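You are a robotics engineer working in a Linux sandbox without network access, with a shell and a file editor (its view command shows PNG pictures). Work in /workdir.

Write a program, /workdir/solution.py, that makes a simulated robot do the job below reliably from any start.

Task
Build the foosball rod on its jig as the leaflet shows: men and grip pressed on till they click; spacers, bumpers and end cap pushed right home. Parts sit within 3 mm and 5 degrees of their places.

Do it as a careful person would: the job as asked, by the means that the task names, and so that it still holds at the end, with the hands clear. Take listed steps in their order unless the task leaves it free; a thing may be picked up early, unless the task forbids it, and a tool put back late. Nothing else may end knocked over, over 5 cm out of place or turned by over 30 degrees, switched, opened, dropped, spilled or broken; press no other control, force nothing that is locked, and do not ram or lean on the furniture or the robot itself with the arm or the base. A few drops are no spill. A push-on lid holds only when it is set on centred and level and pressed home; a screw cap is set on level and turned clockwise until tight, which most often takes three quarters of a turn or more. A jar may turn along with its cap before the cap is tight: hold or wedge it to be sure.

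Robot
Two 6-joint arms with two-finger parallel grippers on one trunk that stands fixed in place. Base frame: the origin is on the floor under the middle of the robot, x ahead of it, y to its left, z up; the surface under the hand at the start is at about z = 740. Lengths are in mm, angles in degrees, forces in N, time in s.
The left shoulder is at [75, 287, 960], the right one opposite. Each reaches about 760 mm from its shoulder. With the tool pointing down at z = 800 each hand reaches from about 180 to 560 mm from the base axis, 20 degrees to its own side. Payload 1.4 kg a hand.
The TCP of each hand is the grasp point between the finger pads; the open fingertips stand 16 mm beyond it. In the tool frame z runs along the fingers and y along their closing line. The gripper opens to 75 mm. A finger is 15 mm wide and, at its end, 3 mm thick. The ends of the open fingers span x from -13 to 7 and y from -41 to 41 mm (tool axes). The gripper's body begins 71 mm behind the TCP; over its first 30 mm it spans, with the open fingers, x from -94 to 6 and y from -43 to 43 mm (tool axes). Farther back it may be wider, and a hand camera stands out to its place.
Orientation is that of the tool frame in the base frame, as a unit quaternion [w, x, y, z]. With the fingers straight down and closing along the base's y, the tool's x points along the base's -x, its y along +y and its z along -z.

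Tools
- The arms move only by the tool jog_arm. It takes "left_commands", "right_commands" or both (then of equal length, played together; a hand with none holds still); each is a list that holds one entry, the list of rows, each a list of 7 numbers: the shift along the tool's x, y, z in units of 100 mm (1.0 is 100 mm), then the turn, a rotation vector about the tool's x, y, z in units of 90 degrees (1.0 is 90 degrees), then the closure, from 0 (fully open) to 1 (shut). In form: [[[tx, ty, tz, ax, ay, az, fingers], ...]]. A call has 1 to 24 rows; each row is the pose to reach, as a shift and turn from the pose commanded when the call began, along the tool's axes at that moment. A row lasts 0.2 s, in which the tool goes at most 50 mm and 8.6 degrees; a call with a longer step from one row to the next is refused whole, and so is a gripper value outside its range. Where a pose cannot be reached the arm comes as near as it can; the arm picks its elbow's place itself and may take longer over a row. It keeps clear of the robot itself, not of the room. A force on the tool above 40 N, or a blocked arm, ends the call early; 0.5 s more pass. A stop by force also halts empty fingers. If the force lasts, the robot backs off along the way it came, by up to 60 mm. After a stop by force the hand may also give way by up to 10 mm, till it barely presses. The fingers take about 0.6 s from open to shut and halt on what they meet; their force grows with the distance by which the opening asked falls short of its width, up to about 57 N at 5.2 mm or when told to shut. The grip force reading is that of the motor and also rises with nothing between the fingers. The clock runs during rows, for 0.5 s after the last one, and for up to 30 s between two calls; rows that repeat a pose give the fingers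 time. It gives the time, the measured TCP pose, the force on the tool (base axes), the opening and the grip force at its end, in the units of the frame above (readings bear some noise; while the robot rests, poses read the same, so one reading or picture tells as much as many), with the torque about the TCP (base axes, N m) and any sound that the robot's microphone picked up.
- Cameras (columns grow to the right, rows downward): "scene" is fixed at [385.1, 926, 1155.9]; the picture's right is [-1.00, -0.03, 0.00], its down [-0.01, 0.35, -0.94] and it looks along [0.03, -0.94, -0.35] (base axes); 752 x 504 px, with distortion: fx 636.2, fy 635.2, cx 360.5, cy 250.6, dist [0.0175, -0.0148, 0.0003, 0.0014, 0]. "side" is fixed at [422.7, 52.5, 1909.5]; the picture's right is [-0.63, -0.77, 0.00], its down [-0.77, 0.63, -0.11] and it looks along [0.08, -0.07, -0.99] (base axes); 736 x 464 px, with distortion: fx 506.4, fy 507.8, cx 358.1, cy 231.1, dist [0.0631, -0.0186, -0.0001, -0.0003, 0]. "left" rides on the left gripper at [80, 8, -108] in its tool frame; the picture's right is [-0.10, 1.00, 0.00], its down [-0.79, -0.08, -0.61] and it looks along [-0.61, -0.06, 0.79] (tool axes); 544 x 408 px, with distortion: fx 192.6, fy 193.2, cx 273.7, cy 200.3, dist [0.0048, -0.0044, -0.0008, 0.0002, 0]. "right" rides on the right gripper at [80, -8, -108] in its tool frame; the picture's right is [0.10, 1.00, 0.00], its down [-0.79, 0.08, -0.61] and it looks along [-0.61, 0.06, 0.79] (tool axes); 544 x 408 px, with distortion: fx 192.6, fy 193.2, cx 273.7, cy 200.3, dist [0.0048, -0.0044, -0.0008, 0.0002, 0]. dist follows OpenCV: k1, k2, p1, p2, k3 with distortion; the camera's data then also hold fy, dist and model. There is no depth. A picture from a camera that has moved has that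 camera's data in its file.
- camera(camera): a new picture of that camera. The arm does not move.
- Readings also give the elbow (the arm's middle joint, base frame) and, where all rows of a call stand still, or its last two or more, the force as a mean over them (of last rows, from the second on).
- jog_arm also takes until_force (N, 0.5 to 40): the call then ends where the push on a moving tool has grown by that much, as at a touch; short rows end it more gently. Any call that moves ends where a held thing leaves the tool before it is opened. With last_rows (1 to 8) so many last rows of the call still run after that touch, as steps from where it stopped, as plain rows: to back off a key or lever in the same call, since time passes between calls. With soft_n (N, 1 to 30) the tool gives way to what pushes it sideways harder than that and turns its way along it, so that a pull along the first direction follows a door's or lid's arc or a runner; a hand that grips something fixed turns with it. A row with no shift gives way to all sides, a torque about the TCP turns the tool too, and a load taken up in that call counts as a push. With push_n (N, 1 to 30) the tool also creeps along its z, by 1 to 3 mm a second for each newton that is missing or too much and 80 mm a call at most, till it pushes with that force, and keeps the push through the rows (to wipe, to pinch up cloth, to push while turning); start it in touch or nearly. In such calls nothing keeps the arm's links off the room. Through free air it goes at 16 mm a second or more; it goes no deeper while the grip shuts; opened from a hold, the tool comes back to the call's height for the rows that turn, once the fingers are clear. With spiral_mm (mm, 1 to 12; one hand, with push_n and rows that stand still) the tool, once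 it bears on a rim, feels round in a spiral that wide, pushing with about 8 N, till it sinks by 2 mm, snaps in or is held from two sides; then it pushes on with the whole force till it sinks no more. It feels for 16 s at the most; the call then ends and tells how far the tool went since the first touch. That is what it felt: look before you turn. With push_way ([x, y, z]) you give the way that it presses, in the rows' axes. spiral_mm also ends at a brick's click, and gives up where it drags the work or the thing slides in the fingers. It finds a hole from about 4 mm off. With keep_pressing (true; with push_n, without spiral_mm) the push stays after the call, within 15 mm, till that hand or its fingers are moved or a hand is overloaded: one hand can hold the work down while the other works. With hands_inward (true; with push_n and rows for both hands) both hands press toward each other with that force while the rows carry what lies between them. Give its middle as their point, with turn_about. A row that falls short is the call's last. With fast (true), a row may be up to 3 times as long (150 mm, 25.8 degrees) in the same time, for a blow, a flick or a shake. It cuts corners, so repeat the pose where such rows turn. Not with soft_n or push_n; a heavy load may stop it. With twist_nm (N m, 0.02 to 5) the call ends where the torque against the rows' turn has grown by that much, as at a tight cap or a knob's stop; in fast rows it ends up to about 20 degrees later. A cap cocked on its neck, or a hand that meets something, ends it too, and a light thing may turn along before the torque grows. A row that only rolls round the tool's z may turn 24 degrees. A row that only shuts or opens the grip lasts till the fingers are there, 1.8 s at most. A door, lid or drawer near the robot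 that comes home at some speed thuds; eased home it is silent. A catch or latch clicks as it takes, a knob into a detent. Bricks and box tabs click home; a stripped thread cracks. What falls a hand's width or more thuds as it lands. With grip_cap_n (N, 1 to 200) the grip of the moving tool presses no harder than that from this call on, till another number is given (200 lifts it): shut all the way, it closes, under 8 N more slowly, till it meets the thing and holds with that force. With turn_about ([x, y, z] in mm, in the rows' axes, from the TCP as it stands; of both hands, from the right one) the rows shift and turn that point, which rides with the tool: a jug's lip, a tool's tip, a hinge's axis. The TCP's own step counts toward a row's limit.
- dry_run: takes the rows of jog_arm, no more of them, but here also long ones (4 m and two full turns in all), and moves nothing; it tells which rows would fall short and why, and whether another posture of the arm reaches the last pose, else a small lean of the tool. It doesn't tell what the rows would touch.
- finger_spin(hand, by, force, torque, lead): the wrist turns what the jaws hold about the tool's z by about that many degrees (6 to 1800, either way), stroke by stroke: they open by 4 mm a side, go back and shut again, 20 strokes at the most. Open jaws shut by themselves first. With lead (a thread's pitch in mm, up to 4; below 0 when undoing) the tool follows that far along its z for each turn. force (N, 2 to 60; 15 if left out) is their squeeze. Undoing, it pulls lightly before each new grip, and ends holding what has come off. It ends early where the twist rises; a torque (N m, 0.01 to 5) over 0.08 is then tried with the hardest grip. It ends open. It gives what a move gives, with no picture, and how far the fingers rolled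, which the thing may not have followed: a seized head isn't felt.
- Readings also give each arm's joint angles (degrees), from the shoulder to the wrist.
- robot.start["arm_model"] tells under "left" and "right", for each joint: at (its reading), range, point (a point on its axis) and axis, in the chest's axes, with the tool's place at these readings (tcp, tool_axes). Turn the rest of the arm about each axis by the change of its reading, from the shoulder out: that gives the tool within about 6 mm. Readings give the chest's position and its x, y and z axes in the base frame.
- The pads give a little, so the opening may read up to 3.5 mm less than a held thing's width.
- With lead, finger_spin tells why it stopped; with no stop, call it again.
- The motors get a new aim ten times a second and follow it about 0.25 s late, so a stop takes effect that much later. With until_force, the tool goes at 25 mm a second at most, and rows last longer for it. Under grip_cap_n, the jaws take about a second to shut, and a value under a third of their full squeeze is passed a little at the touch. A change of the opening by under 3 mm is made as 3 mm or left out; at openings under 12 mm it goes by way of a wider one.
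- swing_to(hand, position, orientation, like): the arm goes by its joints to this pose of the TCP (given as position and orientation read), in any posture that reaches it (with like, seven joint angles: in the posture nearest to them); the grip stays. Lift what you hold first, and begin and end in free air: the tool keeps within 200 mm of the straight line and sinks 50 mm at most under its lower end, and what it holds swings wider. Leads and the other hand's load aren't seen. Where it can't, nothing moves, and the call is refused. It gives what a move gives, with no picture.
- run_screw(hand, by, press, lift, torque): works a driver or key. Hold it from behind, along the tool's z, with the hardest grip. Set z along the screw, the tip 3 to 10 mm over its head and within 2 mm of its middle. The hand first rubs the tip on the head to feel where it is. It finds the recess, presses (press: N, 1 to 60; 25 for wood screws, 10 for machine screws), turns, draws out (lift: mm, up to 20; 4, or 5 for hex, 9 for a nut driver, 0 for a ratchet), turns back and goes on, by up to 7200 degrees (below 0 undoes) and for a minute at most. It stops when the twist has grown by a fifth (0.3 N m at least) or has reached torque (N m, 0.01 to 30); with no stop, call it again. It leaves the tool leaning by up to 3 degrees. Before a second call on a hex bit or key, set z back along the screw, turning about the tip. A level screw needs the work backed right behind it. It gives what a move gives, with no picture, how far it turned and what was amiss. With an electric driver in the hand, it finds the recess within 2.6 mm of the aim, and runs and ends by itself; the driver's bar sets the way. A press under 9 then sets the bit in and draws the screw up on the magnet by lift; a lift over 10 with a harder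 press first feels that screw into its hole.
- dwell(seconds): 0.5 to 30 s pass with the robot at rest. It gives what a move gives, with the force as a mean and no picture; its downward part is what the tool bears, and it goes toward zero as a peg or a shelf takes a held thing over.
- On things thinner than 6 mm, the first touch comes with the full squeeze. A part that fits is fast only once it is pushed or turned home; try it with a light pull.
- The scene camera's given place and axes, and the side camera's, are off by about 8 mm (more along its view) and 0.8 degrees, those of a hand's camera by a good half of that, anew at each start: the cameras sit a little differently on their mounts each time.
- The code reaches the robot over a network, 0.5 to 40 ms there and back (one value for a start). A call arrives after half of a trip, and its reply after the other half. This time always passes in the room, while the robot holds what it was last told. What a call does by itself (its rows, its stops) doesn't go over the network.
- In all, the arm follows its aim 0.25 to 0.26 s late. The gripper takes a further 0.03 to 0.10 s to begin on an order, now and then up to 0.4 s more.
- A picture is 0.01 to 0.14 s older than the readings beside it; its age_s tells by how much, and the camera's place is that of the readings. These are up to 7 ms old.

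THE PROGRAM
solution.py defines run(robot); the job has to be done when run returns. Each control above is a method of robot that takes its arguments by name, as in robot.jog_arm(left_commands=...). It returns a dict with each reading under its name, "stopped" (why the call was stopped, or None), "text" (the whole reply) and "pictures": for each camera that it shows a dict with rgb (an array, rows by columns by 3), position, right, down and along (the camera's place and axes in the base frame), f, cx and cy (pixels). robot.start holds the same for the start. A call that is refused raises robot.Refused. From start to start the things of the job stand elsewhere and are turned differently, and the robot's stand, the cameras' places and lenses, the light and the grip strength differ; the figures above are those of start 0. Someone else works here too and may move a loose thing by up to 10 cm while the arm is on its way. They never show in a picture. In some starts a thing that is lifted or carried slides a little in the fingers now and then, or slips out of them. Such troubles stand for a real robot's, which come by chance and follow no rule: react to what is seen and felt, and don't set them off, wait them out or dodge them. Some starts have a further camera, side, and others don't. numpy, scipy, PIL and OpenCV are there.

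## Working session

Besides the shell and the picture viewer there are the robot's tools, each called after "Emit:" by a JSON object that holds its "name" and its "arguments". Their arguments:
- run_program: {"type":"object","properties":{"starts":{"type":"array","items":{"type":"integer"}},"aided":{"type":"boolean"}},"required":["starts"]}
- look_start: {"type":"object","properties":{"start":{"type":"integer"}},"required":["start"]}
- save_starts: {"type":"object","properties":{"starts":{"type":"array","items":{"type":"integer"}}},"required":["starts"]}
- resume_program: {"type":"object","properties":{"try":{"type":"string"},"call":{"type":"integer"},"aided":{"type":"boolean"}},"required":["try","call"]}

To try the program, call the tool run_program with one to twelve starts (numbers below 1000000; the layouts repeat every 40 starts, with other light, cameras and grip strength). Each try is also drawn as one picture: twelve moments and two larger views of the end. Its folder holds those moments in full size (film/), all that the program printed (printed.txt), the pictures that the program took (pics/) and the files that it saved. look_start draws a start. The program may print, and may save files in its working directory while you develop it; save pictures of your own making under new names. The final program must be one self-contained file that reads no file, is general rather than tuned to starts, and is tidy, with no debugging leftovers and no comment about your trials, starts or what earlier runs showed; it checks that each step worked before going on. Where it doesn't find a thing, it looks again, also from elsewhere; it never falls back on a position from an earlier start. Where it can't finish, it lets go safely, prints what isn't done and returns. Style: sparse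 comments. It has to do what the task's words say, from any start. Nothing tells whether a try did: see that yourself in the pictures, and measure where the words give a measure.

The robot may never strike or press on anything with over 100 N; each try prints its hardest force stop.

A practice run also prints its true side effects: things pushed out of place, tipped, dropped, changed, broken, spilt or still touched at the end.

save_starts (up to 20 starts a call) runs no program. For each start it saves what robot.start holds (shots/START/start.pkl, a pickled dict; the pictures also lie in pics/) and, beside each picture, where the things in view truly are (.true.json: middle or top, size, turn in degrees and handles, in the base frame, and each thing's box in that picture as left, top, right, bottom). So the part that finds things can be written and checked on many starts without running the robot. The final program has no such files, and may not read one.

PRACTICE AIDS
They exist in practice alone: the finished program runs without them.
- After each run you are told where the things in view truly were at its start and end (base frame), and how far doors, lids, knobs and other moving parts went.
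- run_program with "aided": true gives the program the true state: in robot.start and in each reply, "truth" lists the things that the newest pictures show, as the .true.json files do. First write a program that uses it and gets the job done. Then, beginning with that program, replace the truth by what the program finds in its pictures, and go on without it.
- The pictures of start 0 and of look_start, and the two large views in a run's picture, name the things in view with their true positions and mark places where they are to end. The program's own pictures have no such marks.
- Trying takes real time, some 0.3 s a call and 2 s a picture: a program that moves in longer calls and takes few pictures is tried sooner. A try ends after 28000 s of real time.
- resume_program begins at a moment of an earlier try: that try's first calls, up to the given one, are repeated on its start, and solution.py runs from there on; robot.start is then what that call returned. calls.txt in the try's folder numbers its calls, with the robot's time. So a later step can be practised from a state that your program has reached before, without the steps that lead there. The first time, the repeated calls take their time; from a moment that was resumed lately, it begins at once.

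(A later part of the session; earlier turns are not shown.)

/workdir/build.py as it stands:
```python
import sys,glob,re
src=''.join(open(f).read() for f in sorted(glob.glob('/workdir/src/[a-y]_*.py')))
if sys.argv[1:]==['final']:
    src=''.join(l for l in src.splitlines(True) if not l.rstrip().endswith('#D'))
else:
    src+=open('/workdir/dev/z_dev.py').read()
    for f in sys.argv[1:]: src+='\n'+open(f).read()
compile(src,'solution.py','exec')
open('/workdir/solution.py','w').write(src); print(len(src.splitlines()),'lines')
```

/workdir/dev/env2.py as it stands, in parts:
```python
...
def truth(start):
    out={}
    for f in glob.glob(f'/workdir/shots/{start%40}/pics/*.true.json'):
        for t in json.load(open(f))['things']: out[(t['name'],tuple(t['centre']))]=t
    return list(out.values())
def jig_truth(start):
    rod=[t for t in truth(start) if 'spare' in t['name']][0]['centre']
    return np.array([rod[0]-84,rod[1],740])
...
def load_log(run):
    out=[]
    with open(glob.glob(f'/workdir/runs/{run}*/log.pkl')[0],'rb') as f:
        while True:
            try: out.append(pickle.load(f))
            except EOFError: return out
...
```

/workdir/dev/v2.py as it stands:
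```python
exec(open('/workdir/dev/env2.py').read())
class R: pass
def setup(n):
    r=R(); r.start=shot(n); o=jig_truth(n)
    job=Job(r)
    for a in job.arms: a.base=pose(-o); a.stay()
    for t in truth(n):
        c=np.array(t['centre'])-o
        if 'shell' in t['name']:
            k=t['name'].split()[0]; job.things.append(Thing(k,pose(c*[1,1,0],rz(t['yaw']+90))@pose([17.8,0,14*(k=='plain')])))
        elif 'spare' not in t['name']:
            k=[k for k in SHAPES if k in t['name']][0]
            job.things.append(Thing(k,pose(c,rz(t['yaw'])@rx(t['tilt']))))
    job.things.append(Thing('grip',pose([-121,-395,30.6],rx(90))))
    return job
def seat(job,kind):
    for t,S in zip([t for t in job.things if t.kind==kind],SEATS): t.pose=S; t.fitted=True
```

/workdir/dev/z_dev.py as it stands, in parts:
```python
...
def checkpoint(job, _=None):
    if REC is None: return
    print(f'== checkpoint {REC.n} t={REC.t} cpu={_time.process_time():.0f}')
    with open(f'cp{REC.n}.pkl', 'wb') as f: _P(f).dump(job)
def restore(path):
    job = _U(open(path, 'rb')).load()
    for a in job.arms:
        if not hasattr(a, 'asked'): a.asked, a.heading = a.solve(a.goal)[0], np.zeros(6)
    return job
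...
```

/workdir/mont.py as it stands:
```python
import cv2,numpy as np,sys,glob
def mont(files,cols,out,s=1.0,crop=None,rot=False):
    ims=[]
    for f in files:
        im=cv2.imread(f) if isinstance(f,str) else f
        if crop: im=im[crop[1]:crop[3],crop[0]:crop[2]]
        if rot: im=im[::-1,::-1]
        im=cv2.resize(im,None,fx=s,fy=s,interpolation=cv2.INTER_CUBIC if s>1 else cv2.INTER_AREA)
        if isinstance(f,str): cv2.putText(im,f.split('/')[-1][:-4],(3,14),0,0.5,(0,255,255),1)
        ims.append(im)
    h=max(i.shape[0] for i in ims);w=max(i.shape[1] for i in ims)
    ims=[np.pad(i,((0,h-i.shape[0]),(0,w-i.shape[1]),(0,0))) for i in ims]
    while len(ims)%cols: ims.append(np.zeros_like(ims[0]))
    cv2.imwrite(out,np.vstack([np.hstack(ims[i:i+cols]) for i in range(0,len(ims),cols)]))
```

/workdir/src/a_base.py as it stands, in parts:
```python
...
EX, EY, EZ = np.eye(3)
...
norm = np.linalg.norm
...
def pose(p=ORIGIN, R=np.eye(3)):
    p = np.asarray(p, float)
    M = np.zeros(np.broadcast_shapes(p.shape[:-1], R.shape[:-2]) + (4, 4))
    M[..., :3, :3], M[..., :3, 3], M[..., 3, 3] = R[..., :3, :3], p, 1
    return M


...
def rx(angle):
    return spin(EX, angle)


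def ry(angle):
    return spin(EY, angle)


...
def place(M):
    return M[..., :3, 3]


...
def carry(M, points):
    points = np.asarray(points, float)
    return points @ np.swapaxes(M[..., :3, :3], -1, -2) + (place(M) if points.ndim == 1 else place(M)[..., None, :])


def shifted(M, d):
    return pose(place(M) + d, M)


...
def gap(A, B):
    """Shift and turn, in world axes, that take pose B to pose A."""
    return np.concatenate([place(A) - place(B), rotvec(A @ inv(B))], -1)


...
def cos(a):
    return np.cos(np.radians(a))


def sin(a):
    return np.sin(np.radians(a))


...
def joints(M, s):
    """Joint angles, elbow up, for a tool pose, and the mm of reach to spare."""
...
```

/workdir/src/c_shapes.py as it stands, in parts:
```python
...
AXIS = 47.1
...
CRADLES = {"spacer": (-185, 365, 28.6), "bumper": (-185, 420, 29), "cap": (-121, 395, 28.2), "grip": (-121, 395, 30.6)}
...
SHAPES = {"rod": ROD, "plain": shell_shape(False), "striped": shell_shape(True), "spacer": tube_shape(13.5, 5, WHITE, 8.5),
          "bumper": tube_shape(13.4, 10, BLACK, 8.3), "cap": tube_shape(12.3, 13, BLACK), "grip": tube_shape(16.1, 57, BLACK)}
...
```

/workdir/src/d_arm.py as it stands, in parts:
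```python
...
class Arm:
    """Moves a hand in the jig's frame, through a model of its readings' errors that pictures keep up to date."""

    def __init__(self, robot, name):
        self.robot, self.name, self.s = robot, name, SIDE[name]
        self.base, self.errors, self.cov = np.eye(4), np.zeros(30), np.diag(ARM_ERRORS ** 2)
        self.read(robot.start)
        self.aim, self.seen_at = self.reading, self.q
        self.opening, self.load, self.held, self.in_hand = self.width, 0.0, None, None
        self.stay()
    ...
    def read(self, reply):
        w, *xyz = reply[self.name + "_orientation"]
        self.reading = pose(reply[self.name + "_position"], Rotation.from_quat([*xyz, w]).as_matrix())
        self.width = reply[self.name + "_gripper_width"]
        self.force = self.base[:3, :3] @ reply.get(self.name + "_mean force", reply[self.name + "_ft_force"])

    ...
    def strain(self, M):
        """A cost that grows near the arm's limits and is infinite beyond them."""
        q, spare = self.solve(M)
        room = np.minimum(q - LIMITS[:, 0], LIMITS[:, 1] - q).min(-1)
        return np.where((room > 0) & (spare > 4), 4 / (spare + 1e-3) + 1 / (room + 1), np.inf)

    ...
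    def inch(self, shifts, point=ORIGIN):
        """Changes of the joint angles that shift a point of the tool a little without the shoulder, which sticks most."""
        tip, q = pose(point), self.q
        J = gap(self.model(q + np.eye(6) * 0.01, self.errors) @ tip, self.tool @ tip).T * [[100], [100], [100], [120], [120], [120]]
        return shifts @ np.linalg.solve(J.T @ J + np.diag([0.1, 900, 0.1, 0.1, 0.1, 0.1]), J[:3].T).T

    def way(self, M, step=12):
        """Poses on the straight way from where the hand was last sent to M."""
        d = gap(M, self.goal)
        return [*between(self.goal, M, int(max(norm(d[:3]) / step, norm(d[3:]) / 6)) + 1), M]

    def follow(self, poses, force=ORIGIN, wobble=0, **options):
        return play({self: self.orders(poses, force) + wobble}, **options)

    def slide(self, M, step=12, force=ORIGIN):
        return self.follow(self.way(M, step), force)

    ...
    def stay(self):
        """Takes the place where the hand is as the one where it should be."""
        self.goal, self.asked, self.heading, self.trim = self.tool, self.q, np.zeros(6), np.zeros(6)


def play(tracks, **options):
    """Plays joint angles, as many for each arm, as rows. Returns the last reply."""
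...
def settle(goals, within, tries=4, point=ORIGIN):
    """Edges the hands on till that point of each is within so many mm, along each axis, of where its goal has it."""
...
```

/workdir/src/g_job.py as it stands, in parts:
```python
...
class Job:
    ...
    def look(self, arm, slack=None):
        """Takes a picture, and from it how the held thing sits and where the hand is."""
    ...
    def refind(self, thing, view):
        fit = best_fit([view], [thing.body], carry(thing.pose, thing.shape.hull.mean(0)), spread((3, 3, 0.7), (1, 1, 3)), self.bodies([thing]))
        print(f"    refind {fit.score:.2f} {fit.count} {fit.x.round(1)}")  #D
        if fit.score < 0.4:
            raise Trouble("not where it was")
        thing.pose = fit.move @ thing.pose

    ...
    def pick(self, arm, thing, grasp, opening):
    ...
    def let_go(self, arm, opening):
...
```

View /workdir/v/a.png

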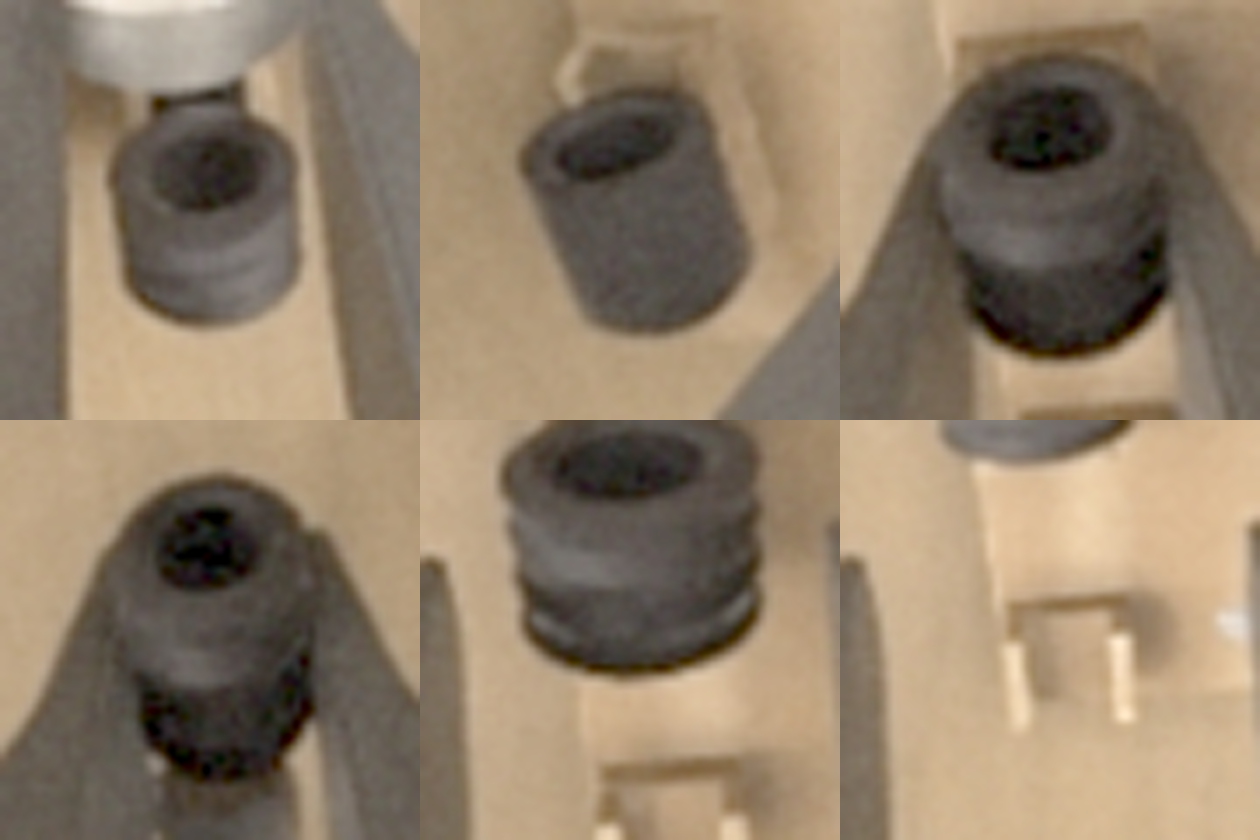

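```bash
cd /workdir; cat > dev/y1.py <<'E'
exec(open('/workdir/dev/v2.py').read())
for n in range(40):
    o=jig_truth(n); s=''
    for t in sorted(truth(n),key=lambda t:(t['name'],t['centre'][1])):
        if 'shell' in t['name'] or 'spare' in t['name']: continue
        c=np.array(t['centre'])-o
        k=[k for k in SHAPES if k in t['name']][0]
        tl=min(t['tilt'],180-t['tilt'])
        s+=f" {k[0]}({c[0]:.0f},{c[1]:.0f},{c[2]:.0f})t{tl:.0f}y{(t['yaw']+90)%180-90:.0f}"
    print(n,int(o[0]),int(o[1]),s)
print(truth(24)[0])
E
python3 dev/y1.py
```

```text
0 595 -30  r(-185,-420,29)t90y24 r(-185,420,29)t90y-28 r(-121,395,28)t90y-90 s(-150,-382,17)t90y-14 s(-181,381,18)t90y-8
1 545 120  r(-185,-420,29)t90y24 r(-185,420,29)t90y-28 r(-121,395,28)t90y-90 s(-185,-365,29)t90y0 s(-185,365,29)t90y0
2 595 -80  r(-157,-398,18)t90y11 r(-123,435,18)t90y35 r(-121,395,28)t90y-90 s(-185,-365,29)t90y0 s(-152,395,9)t0y78
3 645 -30  r(-150,-428,18)t90y0 r(-185,416,29)t90y-43 r(-121,395,28)t90y-90 s(-185,-365,29)t90y0 s(-185,365,29)t90y0
4 495 -80  r(-188,-415,30)t80y-22 r(-175,378,20)t37y-78 r(-121,395,28)t90y-90 s(-185,-365,29)t90y0 s(-157,360,17)t90y18
5 595 20  r(-185,-420,29)t90y24 r(-201,391,13)t15y68 r(-121,395,28)t90y-90 s(-185,-365,29)t90y0 s(-185,365,29)t90y0
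6 645 -30  r(-187,-428,31)t81y-51 r(-136,424,18)t90y0 r(-121,395,28)t90y-90 s(-185,-360,29)t90y1 s(-181,383,18)t90y-4
7 645 -30  r(-185,-420,29)t90y24 r(-185,420,29)t90y-28 r(-121,397,28)t90y0 s(-168,-383,18)t90y-7 s(-185,365,29)t90y0
8 545 120  r(-188,-458,14)t90y-66 r(-145,420,18)t90y-8 r(-121,395,28)t90y-90 s(-185,-365,29)t90y0 s(-181,390,9)t0y-79
9 645 -80  r(-185,-420,29)t90y24 r(-185,420,29)t90y-28 r(-121,395,28)t90y-90 s(-185,-365,29)t90y0 s(-179,383,18)t90y18
10 645 70  r(-185,-420,29)t90y24 r(-156,436,14)t0y40 r(-121,395,28)t90y-90 s(-185,-365,29)t90y0 s(-185,365,29)t90y0
11 545 20  r(-185,-420,29)t90y24 r(-185,420,29)t90y-28 r(-121,395,28)t90y-90 s(-180,-381,18)t90y5 s(-172,381,18)t90y0
12 545 -80  r(-185,-420,29)t90y24 r(-185,420,29)t90y-28 r(-121,395,28)t90y-90 s(-172,-380,18)t90y13 s(-185,365,29)t90y0
13 595 -30  r(-185,-420,29)t90y24 r(-185,420,29)t90y-28 r(-121,395,28)t90y-90 s(-185,-365,29)t90y0 s(-185,365,29)t90y0
14 545 120  r(-185,-420,29)t90y24 r(-185,429,29)t90y-1 r(-121,395,28)t90y-90 s(-183,-386,18)t90y-5 s(-185,365,29)t90y0
15 595 -30  r(-185,-420,29)t90y24 r(-145,424,18)t90y-23 r(-121,395,28)t90y-9 s(-185,-365,29)t90y0 s(-152,359,18)t90y-4
16 595 20  r(-185,-420,29)t90y24 r(-145,423,18)t90y-18 r(-121,395,28)t90y-2 s(-167,-382,18)t90y0 s(-181,381,18)t90y6
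17 645 -80  r(-186,-422,29)t90y0 r(-184,387,21)t39y-89 r(-121,395,28)t90y-90 s(-185,-365,29)t90y0 s(-185,365,29)t90y0
18 645 -80  r(-182,-388,21)t40y89 r(-145,399,18)t90y-1 r(-121,395,28)t90y-41 s(-185,-365,29)t90y0 s(-185,365,29)t90y0
19 645 -30  r(-185,-388,17)t13y-88 r(-185,420,29)t90y-28 r(-160,384,16)t90y7 s(-185,-365,29)t90y0 s(-185,365,29)t90y0
20 595 70  r(-185,-420,29)t90y24 r(-143,426,18)t90y3 r(-121,395,28)t90y-3 s(-174,-382,18)t90y11 s(-185,365,29)t90y0
21 595 -30  r(-179,-389,21)t43y-81 r(-145,396,18)t90y2 r(-121,395,28)t90y-5 s(-185,-365,29)t90y0 s(-185,365,29)t90y0
22 595 120  r(-184,-433,30)t78y-46 r(-154,421,18)t90y-20 r(-121,395,28)t90y1 s(-185,-365,29)t90y0 s(-167,385,18)t90y-3
23 495 20  r(-185,-420,29)t90y24 r(-185,420,29)t90y-28 r(-121,395,28)t90y-90 s(-185,-367,29)t89y61 s(-185,367,29)t90y0
24 545 20  r(-185,-420,29)t90y24 r(-185,428,29)t89y-38 r(-121,395,28)t90y-90 s(-185,-365,29)t90y0 s(-185,365,29)t90y0
25 495 20  r(-185,-420,29)t90y24 r(-185,420,29)t90y-28 r(-121,395,28)t90y-90 s(-156,-413,9)t0y-37 s(-185,365,29)t90y0
26 495 70  r(-185,-420,29)t90y24 r(-185,420,29)t90y-28 r(-121,395,28)t90y-90 s(-163,-386,18)t90y-16 s(-185,365,29)t90y0
27 545 20  r(-184,-388,17)t13y-75 r(-77,438,14)t90y4 r(-144,382,16)t90y-3 s(-185,-365,29)t90y0 s(-185,365,29)t90y0
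28 495 -80  r(-149,-429,18)t20y23 r(-160,402,18)t90y-36 r(-121,395,28)t90y0 s(-185,-365,29)t90y0 s(-185,365,29)t90y0
29 645 120  r(-185,-420,29)t90y24 r(-185,400,28)t76y-83 r(-121,395,28)t90y-90 s(-185,-365,29)t90y0 s(-185,365,29)t90y0
30 545 70  r(-185,-420,29)t90y24 r(-169,391,18)t90y-8 r(-121,395,28)t90y-90 s(-169,-382,18)t90y16 s(-184,363,29)t85y-41
31 545 -80  r(-183,-389,20)t35y82 r(-185,401,29)t80y-88 r(-121,395,28)t90y-90 s(-185,-365,29)t90y0 s(-185,365,29)t90y0
32 645 -80  r(-185,-420,29)t90y24 r(-185,420,29)t90y-28 r(-121,395,28)t90y-90 s(-183,-381,18)t90y0 s(-185,365,29)t90y0
33 695 -80  r(-185,-420,29)t90y24 r(-154,402,18)t90y-3 r(-121,395,28)t90y-90 s(-185,-370,29)t90y7 s(-185,365,29)t90y0
34 545 -30  r(-151,-402,18)t90y14 r(-185,430,29)t90y-59 r(-121,395,28)t90y-90 s(-185,-365,29)t90y0 s(-185,365,29)t90y0
35 595 20  r(-183,-424,30)t84y25 r(-156,397,18)t90y-15 r(-121,395,28)t90y-90 s(-177,-383,18)t90y3 s(-185,360,29)t90y0
36 595 -80  r(-185,-420,29)t90y24 r(-185,420,29)t90y-28 r(-121,395,28)t90y-90 s(-149,-384,18)t90y3 s(-179,376,17)t47y52
37 595 20  r(-185,-420,29)t90y24 r(-124,426,18)t90y0 r(-121,395,28)t90y-90 s(-177,-388,18)t90y-9 s(-185,365,29)t90y0
38 595 -30  r(-180,-394,18)t90y0 r(-185,420,29)t90y-28 r(-121,395,28)t90y-90 s(-185,-365,29)t90y0 s(-163,383,18)t90y-1
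39 545 70  r(-185,-420,29)t90y24 r(-185,388,17)t13y-89 r(-121,395,28)t90y-90 s(-185,-365,29)t90y0 s(-185,365,29)t90y0
{'name': 'plain man shell', 'centre': [349.0, 551.0, 747.0], 'size': [30.0, 116.0, 14.0], 'yaw': 161.0, 'tilt': 0, 'foot_top_z': [740.0, 754.0], 'box': [466, 109, 521, 139]}
```

```bash
cd /workdir; cat > dev/x4.py <<'E'
def tube_grasp(al,side,cx=2,cz=7):
    return rx(90*(1-side))@ry(-90+al)@pose([-cx,0,-cz])
def tube_seat(s,y,lean):
    return pose([0,y*s,AXIS],ry(-lean)@pose(R=np.c_[EZ,np.cross(-s*EY,EZ),-s*EY]))
def experiment(robot):
    job=restore('/workdir/runs/014_start24/cp406.pkl'); robot.n=406
    for kind,s,cap,travel,cx in (('bumper',1,14,200,0),('cap',1,200,40,-3),('grip',-1,200,120,-20)):
        arm=job.arms[s<0]
        thing=[t for t in job.things if t.kind==kind and t.pose[1,3]*s>0][0]; half=thing.shape.half
        thing.pose=tube_seat(s,0,0); thing.pose[:3,3]=[CRADLES[kind][0],s*(CRADLES[kind][1]+8*(kind=='bumper')),CRADLES[kind][2]]
        G=tube_grasp(10,1,0,7); G=pose([0,0,cx*0])@G
        play({arm: [joints(arm.aim, arm.s)[0]]},grip_cap_n=cap)
        job.pick(arm,thing,G,44)
        leans=np.arange(0,60,5.); c=np.array([arm.strain(tube_seat(s,500+half,l)@G)+arm.strain(shifted(tube_seat(s,500+half,l)@G,EZ*40))+l/60 for l in leans]); lean=leans[c.argmin()]; print(kind,'lean',lean,c.min())
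        S=lambda g: tube_seat(s,465+half+g,lean)
        R=(S(0)@G)[:3,:3]
        tool=lambda g: pose(place(S(g))-R@place(arm.in_hand),R)
        at=lambda: (carry(arm.tool,place(arm.in_hand))-place(S(0)))*[1,s,1]
        job.travel(arm,tool(22)); job.look(arm)
        arm.slide(tool(4),6)
        for _ in range(3):
            settle({arm:tool(4)},(0.7,1.5,0.7),3,place(arm.in_hand)); job.look(arm)
            miss=place(thing.pose)-place(S(4)); print('    before',miss,thing.pose[:3,2])
            if norm(miss[::2])<0.9: break
        checkpoint(job)
        t=np.arange(24); r=np.clip((t-6)/14,0,1)*(t<22)
        for k in range(3):
            w=np.c_[cos(t*55)*r*(2+k),-s*np.minimum((t+1)*2+12*(k>0),12),sin(t*55)*r*(1.5+k)]
            arm.follow([tool(4)]*24,wobble=arm.inch(w,place(arm.in_hand))); print('    search',k,at(),arm.force)
            if at()[1]<-4: break
        job.look(arm); print('    seen',place(thing.pose)-place(S(0)))
        checkpoint(job)
        arm.stay(); f=2
        for k in range(30):
            g0=at()[1]
            reply=arm.follow([*arm.way(tool(g0-8),4),tool(g0-8)],-EY*s*f); print('    push',f,at().round(1),gap(arm.tool,tool(0))[3:].round(1),arm.force.round(1),arm.width)
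            moved=g0-at()[1]
            if moved<4: f+=3
            if moved>12: f-=1.5
            if f>33 or 'heard' in reply['text'] or at()[1]<-travel-12 or reply['stopped']: break
        arm.follow([tool(at()[1])]*2); job.look(arm); print('    seen',place(thing.pose))
        job.let_go(arm,44); thing.fitted=True
        try: job.refind(thing,job.look(arm)); print('    left',place(thing.pose))
        except Trouble: pass
        checkpoint(job)
E
python3 build.py dev/x4.py
```

```text
1448 lines
```

Emit:
{"name": "resume_program", "arguments": {"try": "014_start24", "call": 406}}

```text
start 24: the program ran to its end; ended at 662 s after 118 calls; force stops 0; side effects: none; picture: runs/015_start24/film.png
truly, at the start (base frame, mm): plain man shell middle [349.0, 551.0, 747.0], turned 161.0 degrees; plain man shell middle [386.0, 286.0, 747.0], turned -107.0 degrees; plain man shell middle [390.0, 174.0, 747.0], turned -94.0 degrees; plain man shell middle [393.0, 120.0, 747.0], turned -90.0 degrees; plain man shell middle [395.0, 65.0, 747.0], turned -97.0 degrees; spare foosball rod middle [629.0, 20.0, 770.0], turned 0.0 degrees; spacer ring middle [360.0, 385.0, 769.0], turned 180.0 degrees; rod bumper middle [360.0, 448.0, 769.0], turned 142.0 degrees; rod end cap middle [424.0, 415.0, 768.0], turned 90.0 degrees; spacer ring middle [360.0, -345.0, 769.0], turned 0.0 degrees; rod bumper middle [360.0, -400.0, 769.0], turned 24.0 degrees; striped man shell middle [391.0, 3.0, 747.0], turned -86.0 degrees; striped man shell middle [380.0, -55.0, 747.0], turned -90.0 degrees; striped man shell middle [382.0, -174.0, 747.0], turned 82.0 degrees; striped man shell middle [382.0, -262.0, 747.0], turned 96.0 degrees; striped man shell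 middle [555.0, -379.0, 747.0], turned 43.0 degrees
truly, at the end (base frame, mm): plain man shell middle [527.0, -100.0, 781.0], turned -90.0 degrees; plain man shell middle [528.0, 260.0, 781.0], turned -90.0 degrees; plain man shell middle [527.0, 140.0, 781.0], turned -90.0 degrees; plain man shell middle [527.0, 20.0, 781.0], turned -90.0 degrees; plain man shell middle [527.0, -220.0, 781.0], turned -90.0 degrees; spare foosball rod middle [545.0, 21.0, 788.0], turned 180.0 degrees; spacer ring middle [545.0, 285.0, 787.0], turned 180.0 degrees; rod bumper middle [534.0, 335.0, 750.0], turned -51.0 degrees; rod end cap middle [556.0, 412.0, 752.0], turned -46.0 degrees; spacer ring middle [360.0, -345.0, 769.0], turned 0.0 degrees; rod bumper middle [360.0, -400.0, 769.0], turned 24.0 degrees; striped man shell middle [528.0, 260.0, 795.0], turned -89.0 degrees; striped man shell middle [527.0, -219.0, 795.0], turned -90.0 degrees; striped man shell middle [527.0, 140.0, 795.0], turned -89.0 degrees; striped man shell middle [527.0, -100.0, 795.0], turned -90.0 degrees; striped man shell middle [555.0, -379.0, 747.0], turned 43.0 degrees
 settle 2 [[1.8, -0.8, 2.4]]
    gripped 27.3 50.2 [-0.5  0.2 -1.  -0.7  0.5 -0.1]
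    [pic 494]    in hand 0.39 104 [-2.6  1.4 -0.6 -0.1 -0.6  1. ]
    look right 0.39 876 [-0.2 -1.1  0.6 -0.1  0.1 -0.2] sd [0.2  0.16 0.21]
grip lean 30.0 0.7298186285516269
    travel [-2.6  0.2 -1.7 -0.2  0.7 -0.3]
    [pic 496]    in hand 0.43 102 [ 0.   0.2 -0.1  0.1 -0.4 -0.2]
    look right 0.57 60 [ 2.4 -3.   0.1 -0.   0.  -0.1] sd [0.64 0.15 0.83]
    settle 3 [[-1.1, -0.4, -0.1]]
    [pic 501]    in hand 0.44 106 [ 0.1  0.2  0.1  0.1 -0.7 -0.4]
    look right 0.51 73 [ 1.2  0.8 -0.6 -0.1  0.   0.1] sd [0.44 0.17 0.59]
    before [0.69 0.21 0.87] [ 0.02  1.   -0.01]
    settle 1 [[0.0, 0.0, -0.3]]
    [pic 503]    in hand 0.52 138 [ 0.2  0.2  0.3  0.1 -1.3 -0.5]
    look right 0.49 80 [ 0.2  0.3 -0.3 -0.1  0.   0.1] sd [0.38 0.17 0.53]
    before [0.18 0.92 0.28] [ 0.02  1.   -0.04]
== checkpoint 503 t=624.7 cpu=6
    search 0 [ 1.25 -1.05  1.91] [ 0.5  -0.49 -1.2 ]
    search 1 [ 1.52 -2.17  1.17] [-0.7 -0.3 -0.7]
    search 2 [ 0.68 -1.56  1.18] [ 0.59  0.41 -1.7 ]
    [pic 507]    in hand 0.42 121 [-0.4  0.1  0.5 -0.  -0.5 -0. ]
    look right 0.54 107 [-0.9  0.5 -0.1 -0.   0.   0. ] sd [0.29 0.28 0.38]
    seen [2.02 1.62 0.7 ]
== checkpoint 507 t=640.9 cpu=6
    push 2 [ 2.  -4.5  1.2] [-0.5 -0.5 -0.2] [ 1.2 -3.8 -0.8] 27.3
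    push 5 [ 1.7 -5.8  1.8] [-0.6 -0.6 -0.7] [ 0.5 -6.7 -1.3] 27.3
    push 8 [  2.5 -32.2   0.9] [1.3 0.6 1.9] [ 1.3 -5.9 -2.5] 31.9
    push 6.5 [  2.  -56.8  -0.5] [2.5 0.3 1.5] [ 1.7 -3.  -0.8] 32.2
    push 5.0 [  1.4 -79.1  -0.6] [ 2.2 -0.2  1.3] [ 2.6 -1.7 -2. ] 32.2
    push 3.5 [  1.6 -81.7  -0.2] [-0.1 -0.6 -0.3] [ 2.1 -6.  -1.9] 32.2
    push 6.5 [  1.9 -83.6   0.2] [-0.2 -1.2 -0.5] [ 1.4 -9.3 -2.1] 32.2
    push 9.5 [  2.1 -85.    0.1] [-0.1 -1.1 -0.6] [  1.4 -11.5  -1.9] 32.2
    push 12.5 [  1.9 -86.5   0.7] [ 0.  -0.8 -0.4] [  0.2 -13.6  -2.4] 32.2
    push 15.5 [  1.9 -87.9   1. ] [-0.  -1.2 -0.3] [  1.  -17.6  -1.9] 32.2
    HEARD 518 heard: snap
    push 18.5 [  2.3 -90.2   1.7] [-0.2 -1.4 -0.4] [  0.7 -20.3  -2.4] 32.2
    [pic 520]    in hand 0.66 129 [ 0.5 -2.3 -2.1 -0.3  5.5  0.1]
    look right 0.33 488 [-0.1  2.1 -1.7  0.1 -0.2  0.1] sd [0.18 0.26 0.31]
    seen [  -0.75 -441.48   47.72]
    [pic 524]    look right 0.38 676 [-0.5 -2.  -0.8 -0.1  0.  -0.1] sd [0.25 0.28 0.29]
    refind 0.59 101 [ 0.3 -0.  -0.5  0.3 -0.   0.4]
    left [  -0.47 -441.49   47.2 ]
== checkpoint 524 t=662.4 cpu=7
== end 524 t=662.4 cpu=7
```

```bash
cd /workdir; cat runs/015_start24/printed.txt | cut -c1-200 | grep -v "look \|travel" | head -110
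```

```text
    refind 0.64 62 [-0.3  1.1 -0.4  0.9 -0.1 -0.1]
    refind 0.68 61 [ 0.   0.  -0.1  0.3  0.  -0.8]
    settle 2 [[0.6, 0.5, 0.6]]
    settle 1 [[-0.9, -0.9, -0.9]]
    gripped 24.4 8.9 [-0.5  0.1 -1.3 -0.6  0.4  0.8]
    [pic 418]    in hand 0.73 32 [-2.5 -0.5  1.9 -0.8 -2.3  0.3]
bumper lean 25.0 0.6902694248248313
    [pic 420]    in hand 0.69 32 [-0.5  0.1  0.6  0.1  1.4 -0.3]
    settle 0 [[0.1, -0.3, -0.2]]
    [pic 422]    in hand 0.72 32 [-0.9  0.2  0.9 -0.  -1.7 -0.3]
    before [-0.61  1.31 -1.26] [ 0.01 -1.   -0.05]
    settle 2 [[0.0, -0.6, -0.5]]
    [pic 425]    in hand 0.65 32 [-0.5  0.   0.6  0.   0.1 -0.3]
    before [-0.22  0.35 -0.61] [ 0.01 -1.   -0.05]
== checkpoint 425 t=511.2 cpu=2
    search 0 [2.01 0.35 2.59] [ 0.29  1.8  -0.3 ]
    search 1 [2.89 0.07 3.76] [1.89 1.71 0.5 ]
    search 2 [3.51 0.37 3.18] [-0.49 -0.81  1.3 ]
    [pic 429]    in hand 0.63 32 [-0.4  0.1  0.6 -0.1  1.6  0.1]
    seen [3.55 1.03 1.57]
== checkpoint 429 t=527.4 cpu=2
    push 2 [ 4.2 -0.   2.8] [ 1.3 -0.8  0.2] [ 1.4  4.1 -0.1] 24.4
    push 5 [ 3.4 -1.6  2.3] [ 1.  -0.9  0.2] [-0.4  6.  -0.8] 24.4
    push 8 [ 3.3 -3.6  2.4] [ 0.9 -0.9  0. ] [1.2 9.9 0. ] 24.4
    push 11 [  0.4 -21.    4.3] [-1.5  0.2 -0.9] [0.1 9.2 0.4] 26.1
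    push 9.5 [  0.3 -22.2   4. ] [ 0.2 -0.6  0.3] [-0.3 10.8  0.8] 26.7
    push 12.5 [  0.6 -24.    4.3] [ 0.2 -0.4  0.8] [-0.6 13.3  0.6] 26.7
    push 15.5 [  0.7 -27.2   4. ] [0.4 0.  0.5] [-0.8 15.   1.6] 27.0
    push 18.5 [  0.8 -30.2   4.1] [ 0.3 -0.2  0.5] [-1.6 18.   1.2] 26.7
    push 21.5 [ -31.8 -162.    10.4] [-21.5   7.6  -9.4] [-0.3  4.3  0.3] 22.0
    push 20.0 [ -34.  -224.9   13.8] [-11.    5.5  -7.2] [-5.4 14.3  8.2] 21.8
    [pic 442]    in hand 0.06 28 [-1.2  0.  -1.  -0.   0.1  0. ]
    seen [-35.13 256.17  61.11]
    refind 0.16 57 [ 0.  -0.5 -0.   0.1 -0.  -1.2]
== checkpoint 446 t=552.9 cpu=3
    refind 0.58 44 [ 0.2 -0.  -0.7  1.3 -0.1  0.2]
    refind 0.60 52 [ 0.  -0.3 -0.8  0.9 -0.   0.1]
    settle 1 [[0.1, -0.7, -0.4]]
    settle 0 [[0.3, -0.6, -0.1]]
    gripped 19.7 49.9 [ 0.1  0.6 -0.9 -1.   0.2  0.2]
    [pic 456]    in hand 0.39 33 [-2.1 -0.1  0.6  0.1 -4.  -0.7]
cap lean 25.0 0.7022665228008746
    [pic 458]    in hand 0.43 34 [-0.7  0.2  0.6  0.1 -0.6 -0. ]
    settle 3 [[-0.3, -0.5, -0.7]]
    [pic 463]    in hand 0.46 34 [-0.4  0.1  0.5  0.  -0.4 -0.1]
    before [ 0.    0.47 -0.13] [ 0.06 -0.99 -0.1 ]
== checkpoint 463 t=570.9 cpu=4
    search 0 [ 1.52 -1.79  0.65] [0.6 0.1 0.3]
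    search 1 [ 2.81 -1.64  0.36] [0.19 1.4  1.4 ]
    search 2 [ 1.79 -2.04 -0.23] [ 1.09  1.81 -0.4 ]
    [pic 467]    in hand 0.33 29 [-1.3  0.1  0.6  0.1 -4.1 -0.2]
    seen [ 1.27 -0.21 -1.5 ]
== checkpoint 467 t=587.1 cpu=4
    push 2 [ 1.9 -1.2 -0.9] [0.7 0.1 0.3] [ 1.4  4.  -1.6] 17.1
    push 5 [ 1.1 -3.  -1. ] [ 0.7 -0.3  0.4] [-0.4  6.2 -1.5] 17.1
    push 8 [ 0.7 -4.9 -0.8] [ 0.7 -0.3  0.4] [ 0.8 10.1 -1.6] 17.1
    push 11 [ 0.8 -6.6  0.4] [ 0.8 -0.8  0.3] [-0.3 12.2 -2. ] 17.1
    push 14 [ 0.9 -7.9  0.2] [ 1.  -1.1  0.4] [ 0.2 15.8 -1.8] 17.1
    push 17 [ 1.  -9.5  0.7] [ 0.9 -1.   0.4] [ 0.2 18.9 -1.6] 17.1
    push 20 [  1.7 -10.2   1.1] [ 0.9 -1.2  0.4] [ 0.5 21.9 -1.6] 17.1
    push 23 [  1.8 -12.1   0.9] [ 0.8 -1.2  0.3] [-0.3 24.3 -0.7] 17.1
  STOP stopped in row 3 (left hand): the arm was blocked; the commanded pose is now the measured one
    push 26 [10.4  0.2 -3. ] [ 5.6 -2.3  0.5] [-0.6 26.5 -1.5] 17.1
    [pic 478]    in hand 0.47 29 [-0.4 -0.1  0.3 -0.  -2.3  0. ]
    seen [ -2.28 478.37  50.38]
    refind 0.04 47 [ 1.8 -1.8  0.   0.  -0.   0.3]
== checkpoint 482 t=602.8 cpu=5
    refind 0.50 138 [-0.   0.5 -1.   0.9  0.   0.2]
    refind 0.61 146 [-0.1 -0.3 -1.2  0.8  0.  -0.2]
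    settle 1 [[-1.0, 0.3, -1.3]]
    settle 2 [[1.8, -0.8, 2.4]]
    gripped 27.3 50.2 [-0.5  0.2 -1.  -0.7  0.5 -0.1]
    [pic 494]    in hand 0.39 104 [-2.6  1.4 -0.6 -0.1 -0.6  1. ]
grip lean 30.0 0.7298186285516269
    [pic 496]    in hand 0.43 102 [ 0.   0.2 -0.1  0.1 -0.4 -0.2]
    settle 3 [[-1.1, -0.4, -0.1]]
    [pic 501]    in hand 0.44 106 [ 0.1  0.2  0.1  0.1 -0.7 -0.4]
    before [0.69 0.21 0.87] [ 0.02  1.   -0.01]
    settle 1 [[0.0, 0.0, -0.3]]
    [pic 503]    in hand 0.52 138 [ 0.2  0.2  0.3  0.1 -1.3 -0.5]
    before [0.18 0.92 0.28] [ 0.02  1.   -0.04]
== checkpoint 503 t=624.7 cpu=6
    search 0 [ 1.25 -1.05  1.91] [ 0.5  -0.49 -1.2 ]
    search 1 [ 1.52 -2.17  1.17] [-0.7 -0.3 -0.7]
    search 2 [ 0.68 -1.56  1.18] [ 0.59  0.41 -1.7 ]
    [pic 507]    in hand 0.42 121 [-0.4  0.1  0.5 -0.  -0.5 -0. ]
    seen [2.02 1.62 0.7 ]
== checkpoint 507 t=640.9 cpu=6
    push 2 [ 2.  -4.5  1.2] [-0.5 -0.5 -0.2] [ 1.2 -3.8 -0.8] 27.3
    push 5 [ 1.7 -5.8  1.8] [-0.6 -0.6 -0.7] [ 0.5 -6.7 -1.3] 27.3
    push 8 [  2.5 -32.2   0.9] [1.3 0.6 1.9] [ 1.3 -5.9 -2.5] 31.9
    push 6.5 [  2.  -56.8  -0.5] [2.5 0.3 1.5] [ 1.7 -3.  -0.8] 32.2
    push 5.0 [  1.4 -79.1  -0.6] [ 2.2 -0.2  1.3] [ 2.6 -1.7 -2. ] 32.2
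    push 3.5 [  1.6 -81.7  -0.2] [-0.1 -0.6 -0.3] [ 2.1 -6.  -1.9] 32.2
    push 6.5 [  1.9 -83.6   0.2] [-0.2 -1.2 -0.5] [ 1.4 -9.3 -2.1] 32.2
    push 9.5 [  2.1 -85.    0.1] [-0.1 -1.1 -0.6] [  1.4 -11.5  -1.9] 32.2
    push 12.5 [  1.9 -86.5   0.7] [ 0.  -0.8 -0.4] [  0.2 -13.6  -2.4] 32.2
    push 15.5 [  1.9 -87.9   1. ] [-0.  -1.2 -0.3] [  1.  -17.6  -1.9] 32.2
    HEARD 518 heard: snap
    push 18.5 [  2.3 -90.2   1.7] [-0.2 -1.4 -0.4] [  0.7 -20.3  -2.4] 32.2
    [pic 520]    in hand 0.66 129 [ 0.5 -2.3 -2.1 -0.3  5.5  0.1]
    seen [  -0.75 -441.48   47.72]
    refind 0.59 101 [ 0.3 -0.  -0.5  0.3 -0.   0.4]
    left [  -0.47 -441.49   47.2 ]
== checkpoint 524 t=662.4 cpu=7
== end 524 t=662.4 cpu=7
```

View /workdir/runs/015_start24/film.png

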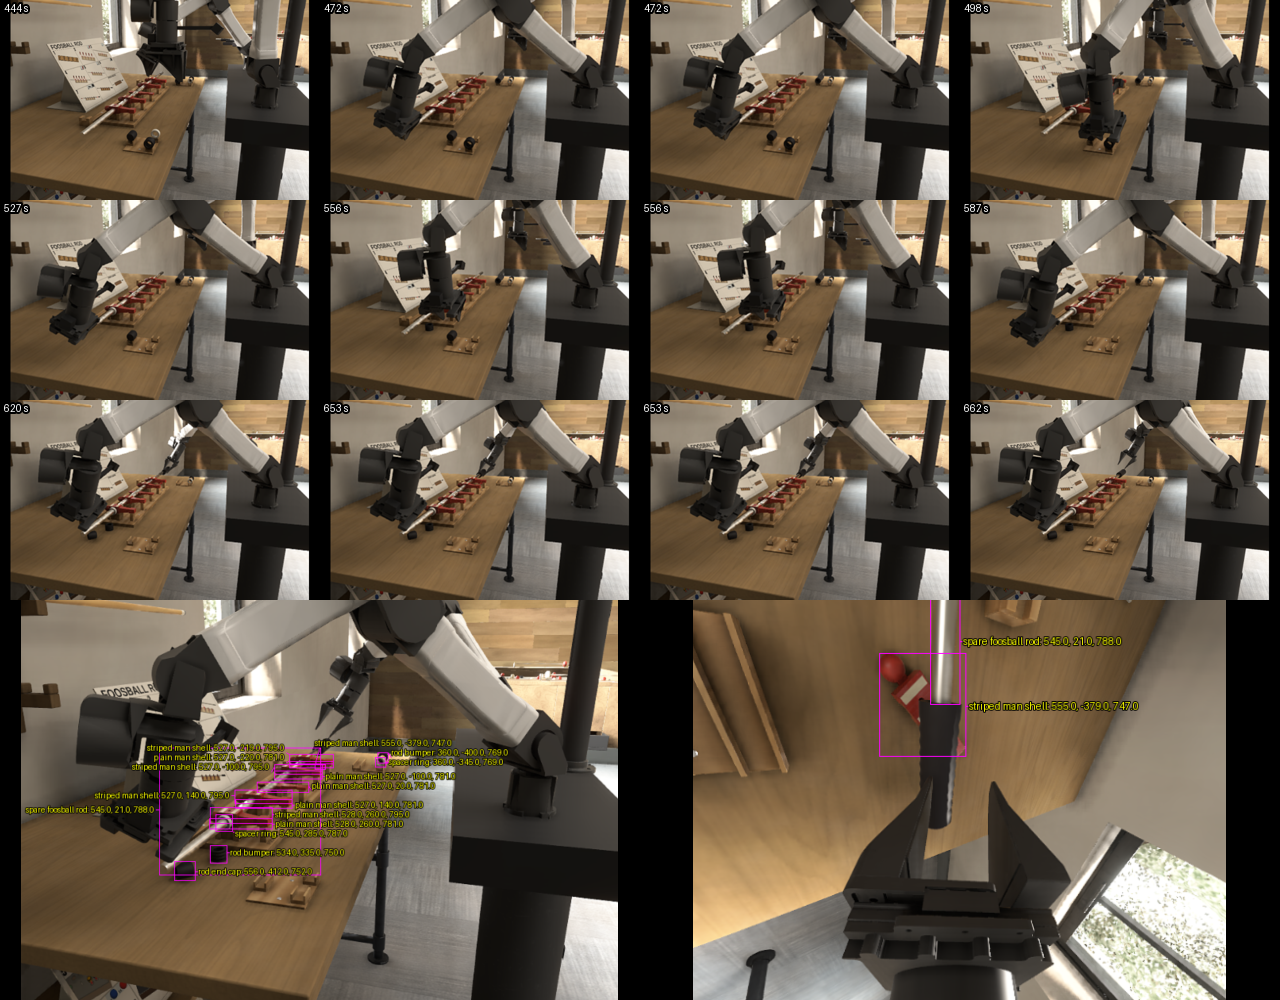

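```bash
cd /workdir; cat > dev/pp.py <<'E'
import sys
exec(open('/workdir/dev/env2.py').read())
# usage: pp.py run offset crop scale calls...
run_,off=sys.argv[1],int(sys.argv[2]); x0,y0,x1,y1=map(int,sys.argv[3].split(',')); s=float(sys.argv[4])
log=load_log(run_); ims=[]
for n in map(int,sys.argv[5:]):
    name,kw,r=log[n-off]; im=r['pictures'][kw['camera']]['rgb'][y0:y1,x0:x1,::-1].astype(float)
    im=cv2.resize((255*(im/255)**0.6).astype(np.uint8),None,fx=s,fy=s,interpolation=cv2.INTER_CUBIC)
    cv2.putText(im,str(n),(3,14),0,0.5,(0,255,255),1); ims.append(im)
mont(ims,max(1,min(len(ims),int(1500//ims[0].shape[1]))),'/workdir/v/a.png')
E
python3 dev/pp.py 015 406 225,130,325,240 3.6 418 425 429 442 456 463 467 478
```

```text
(no output)
```

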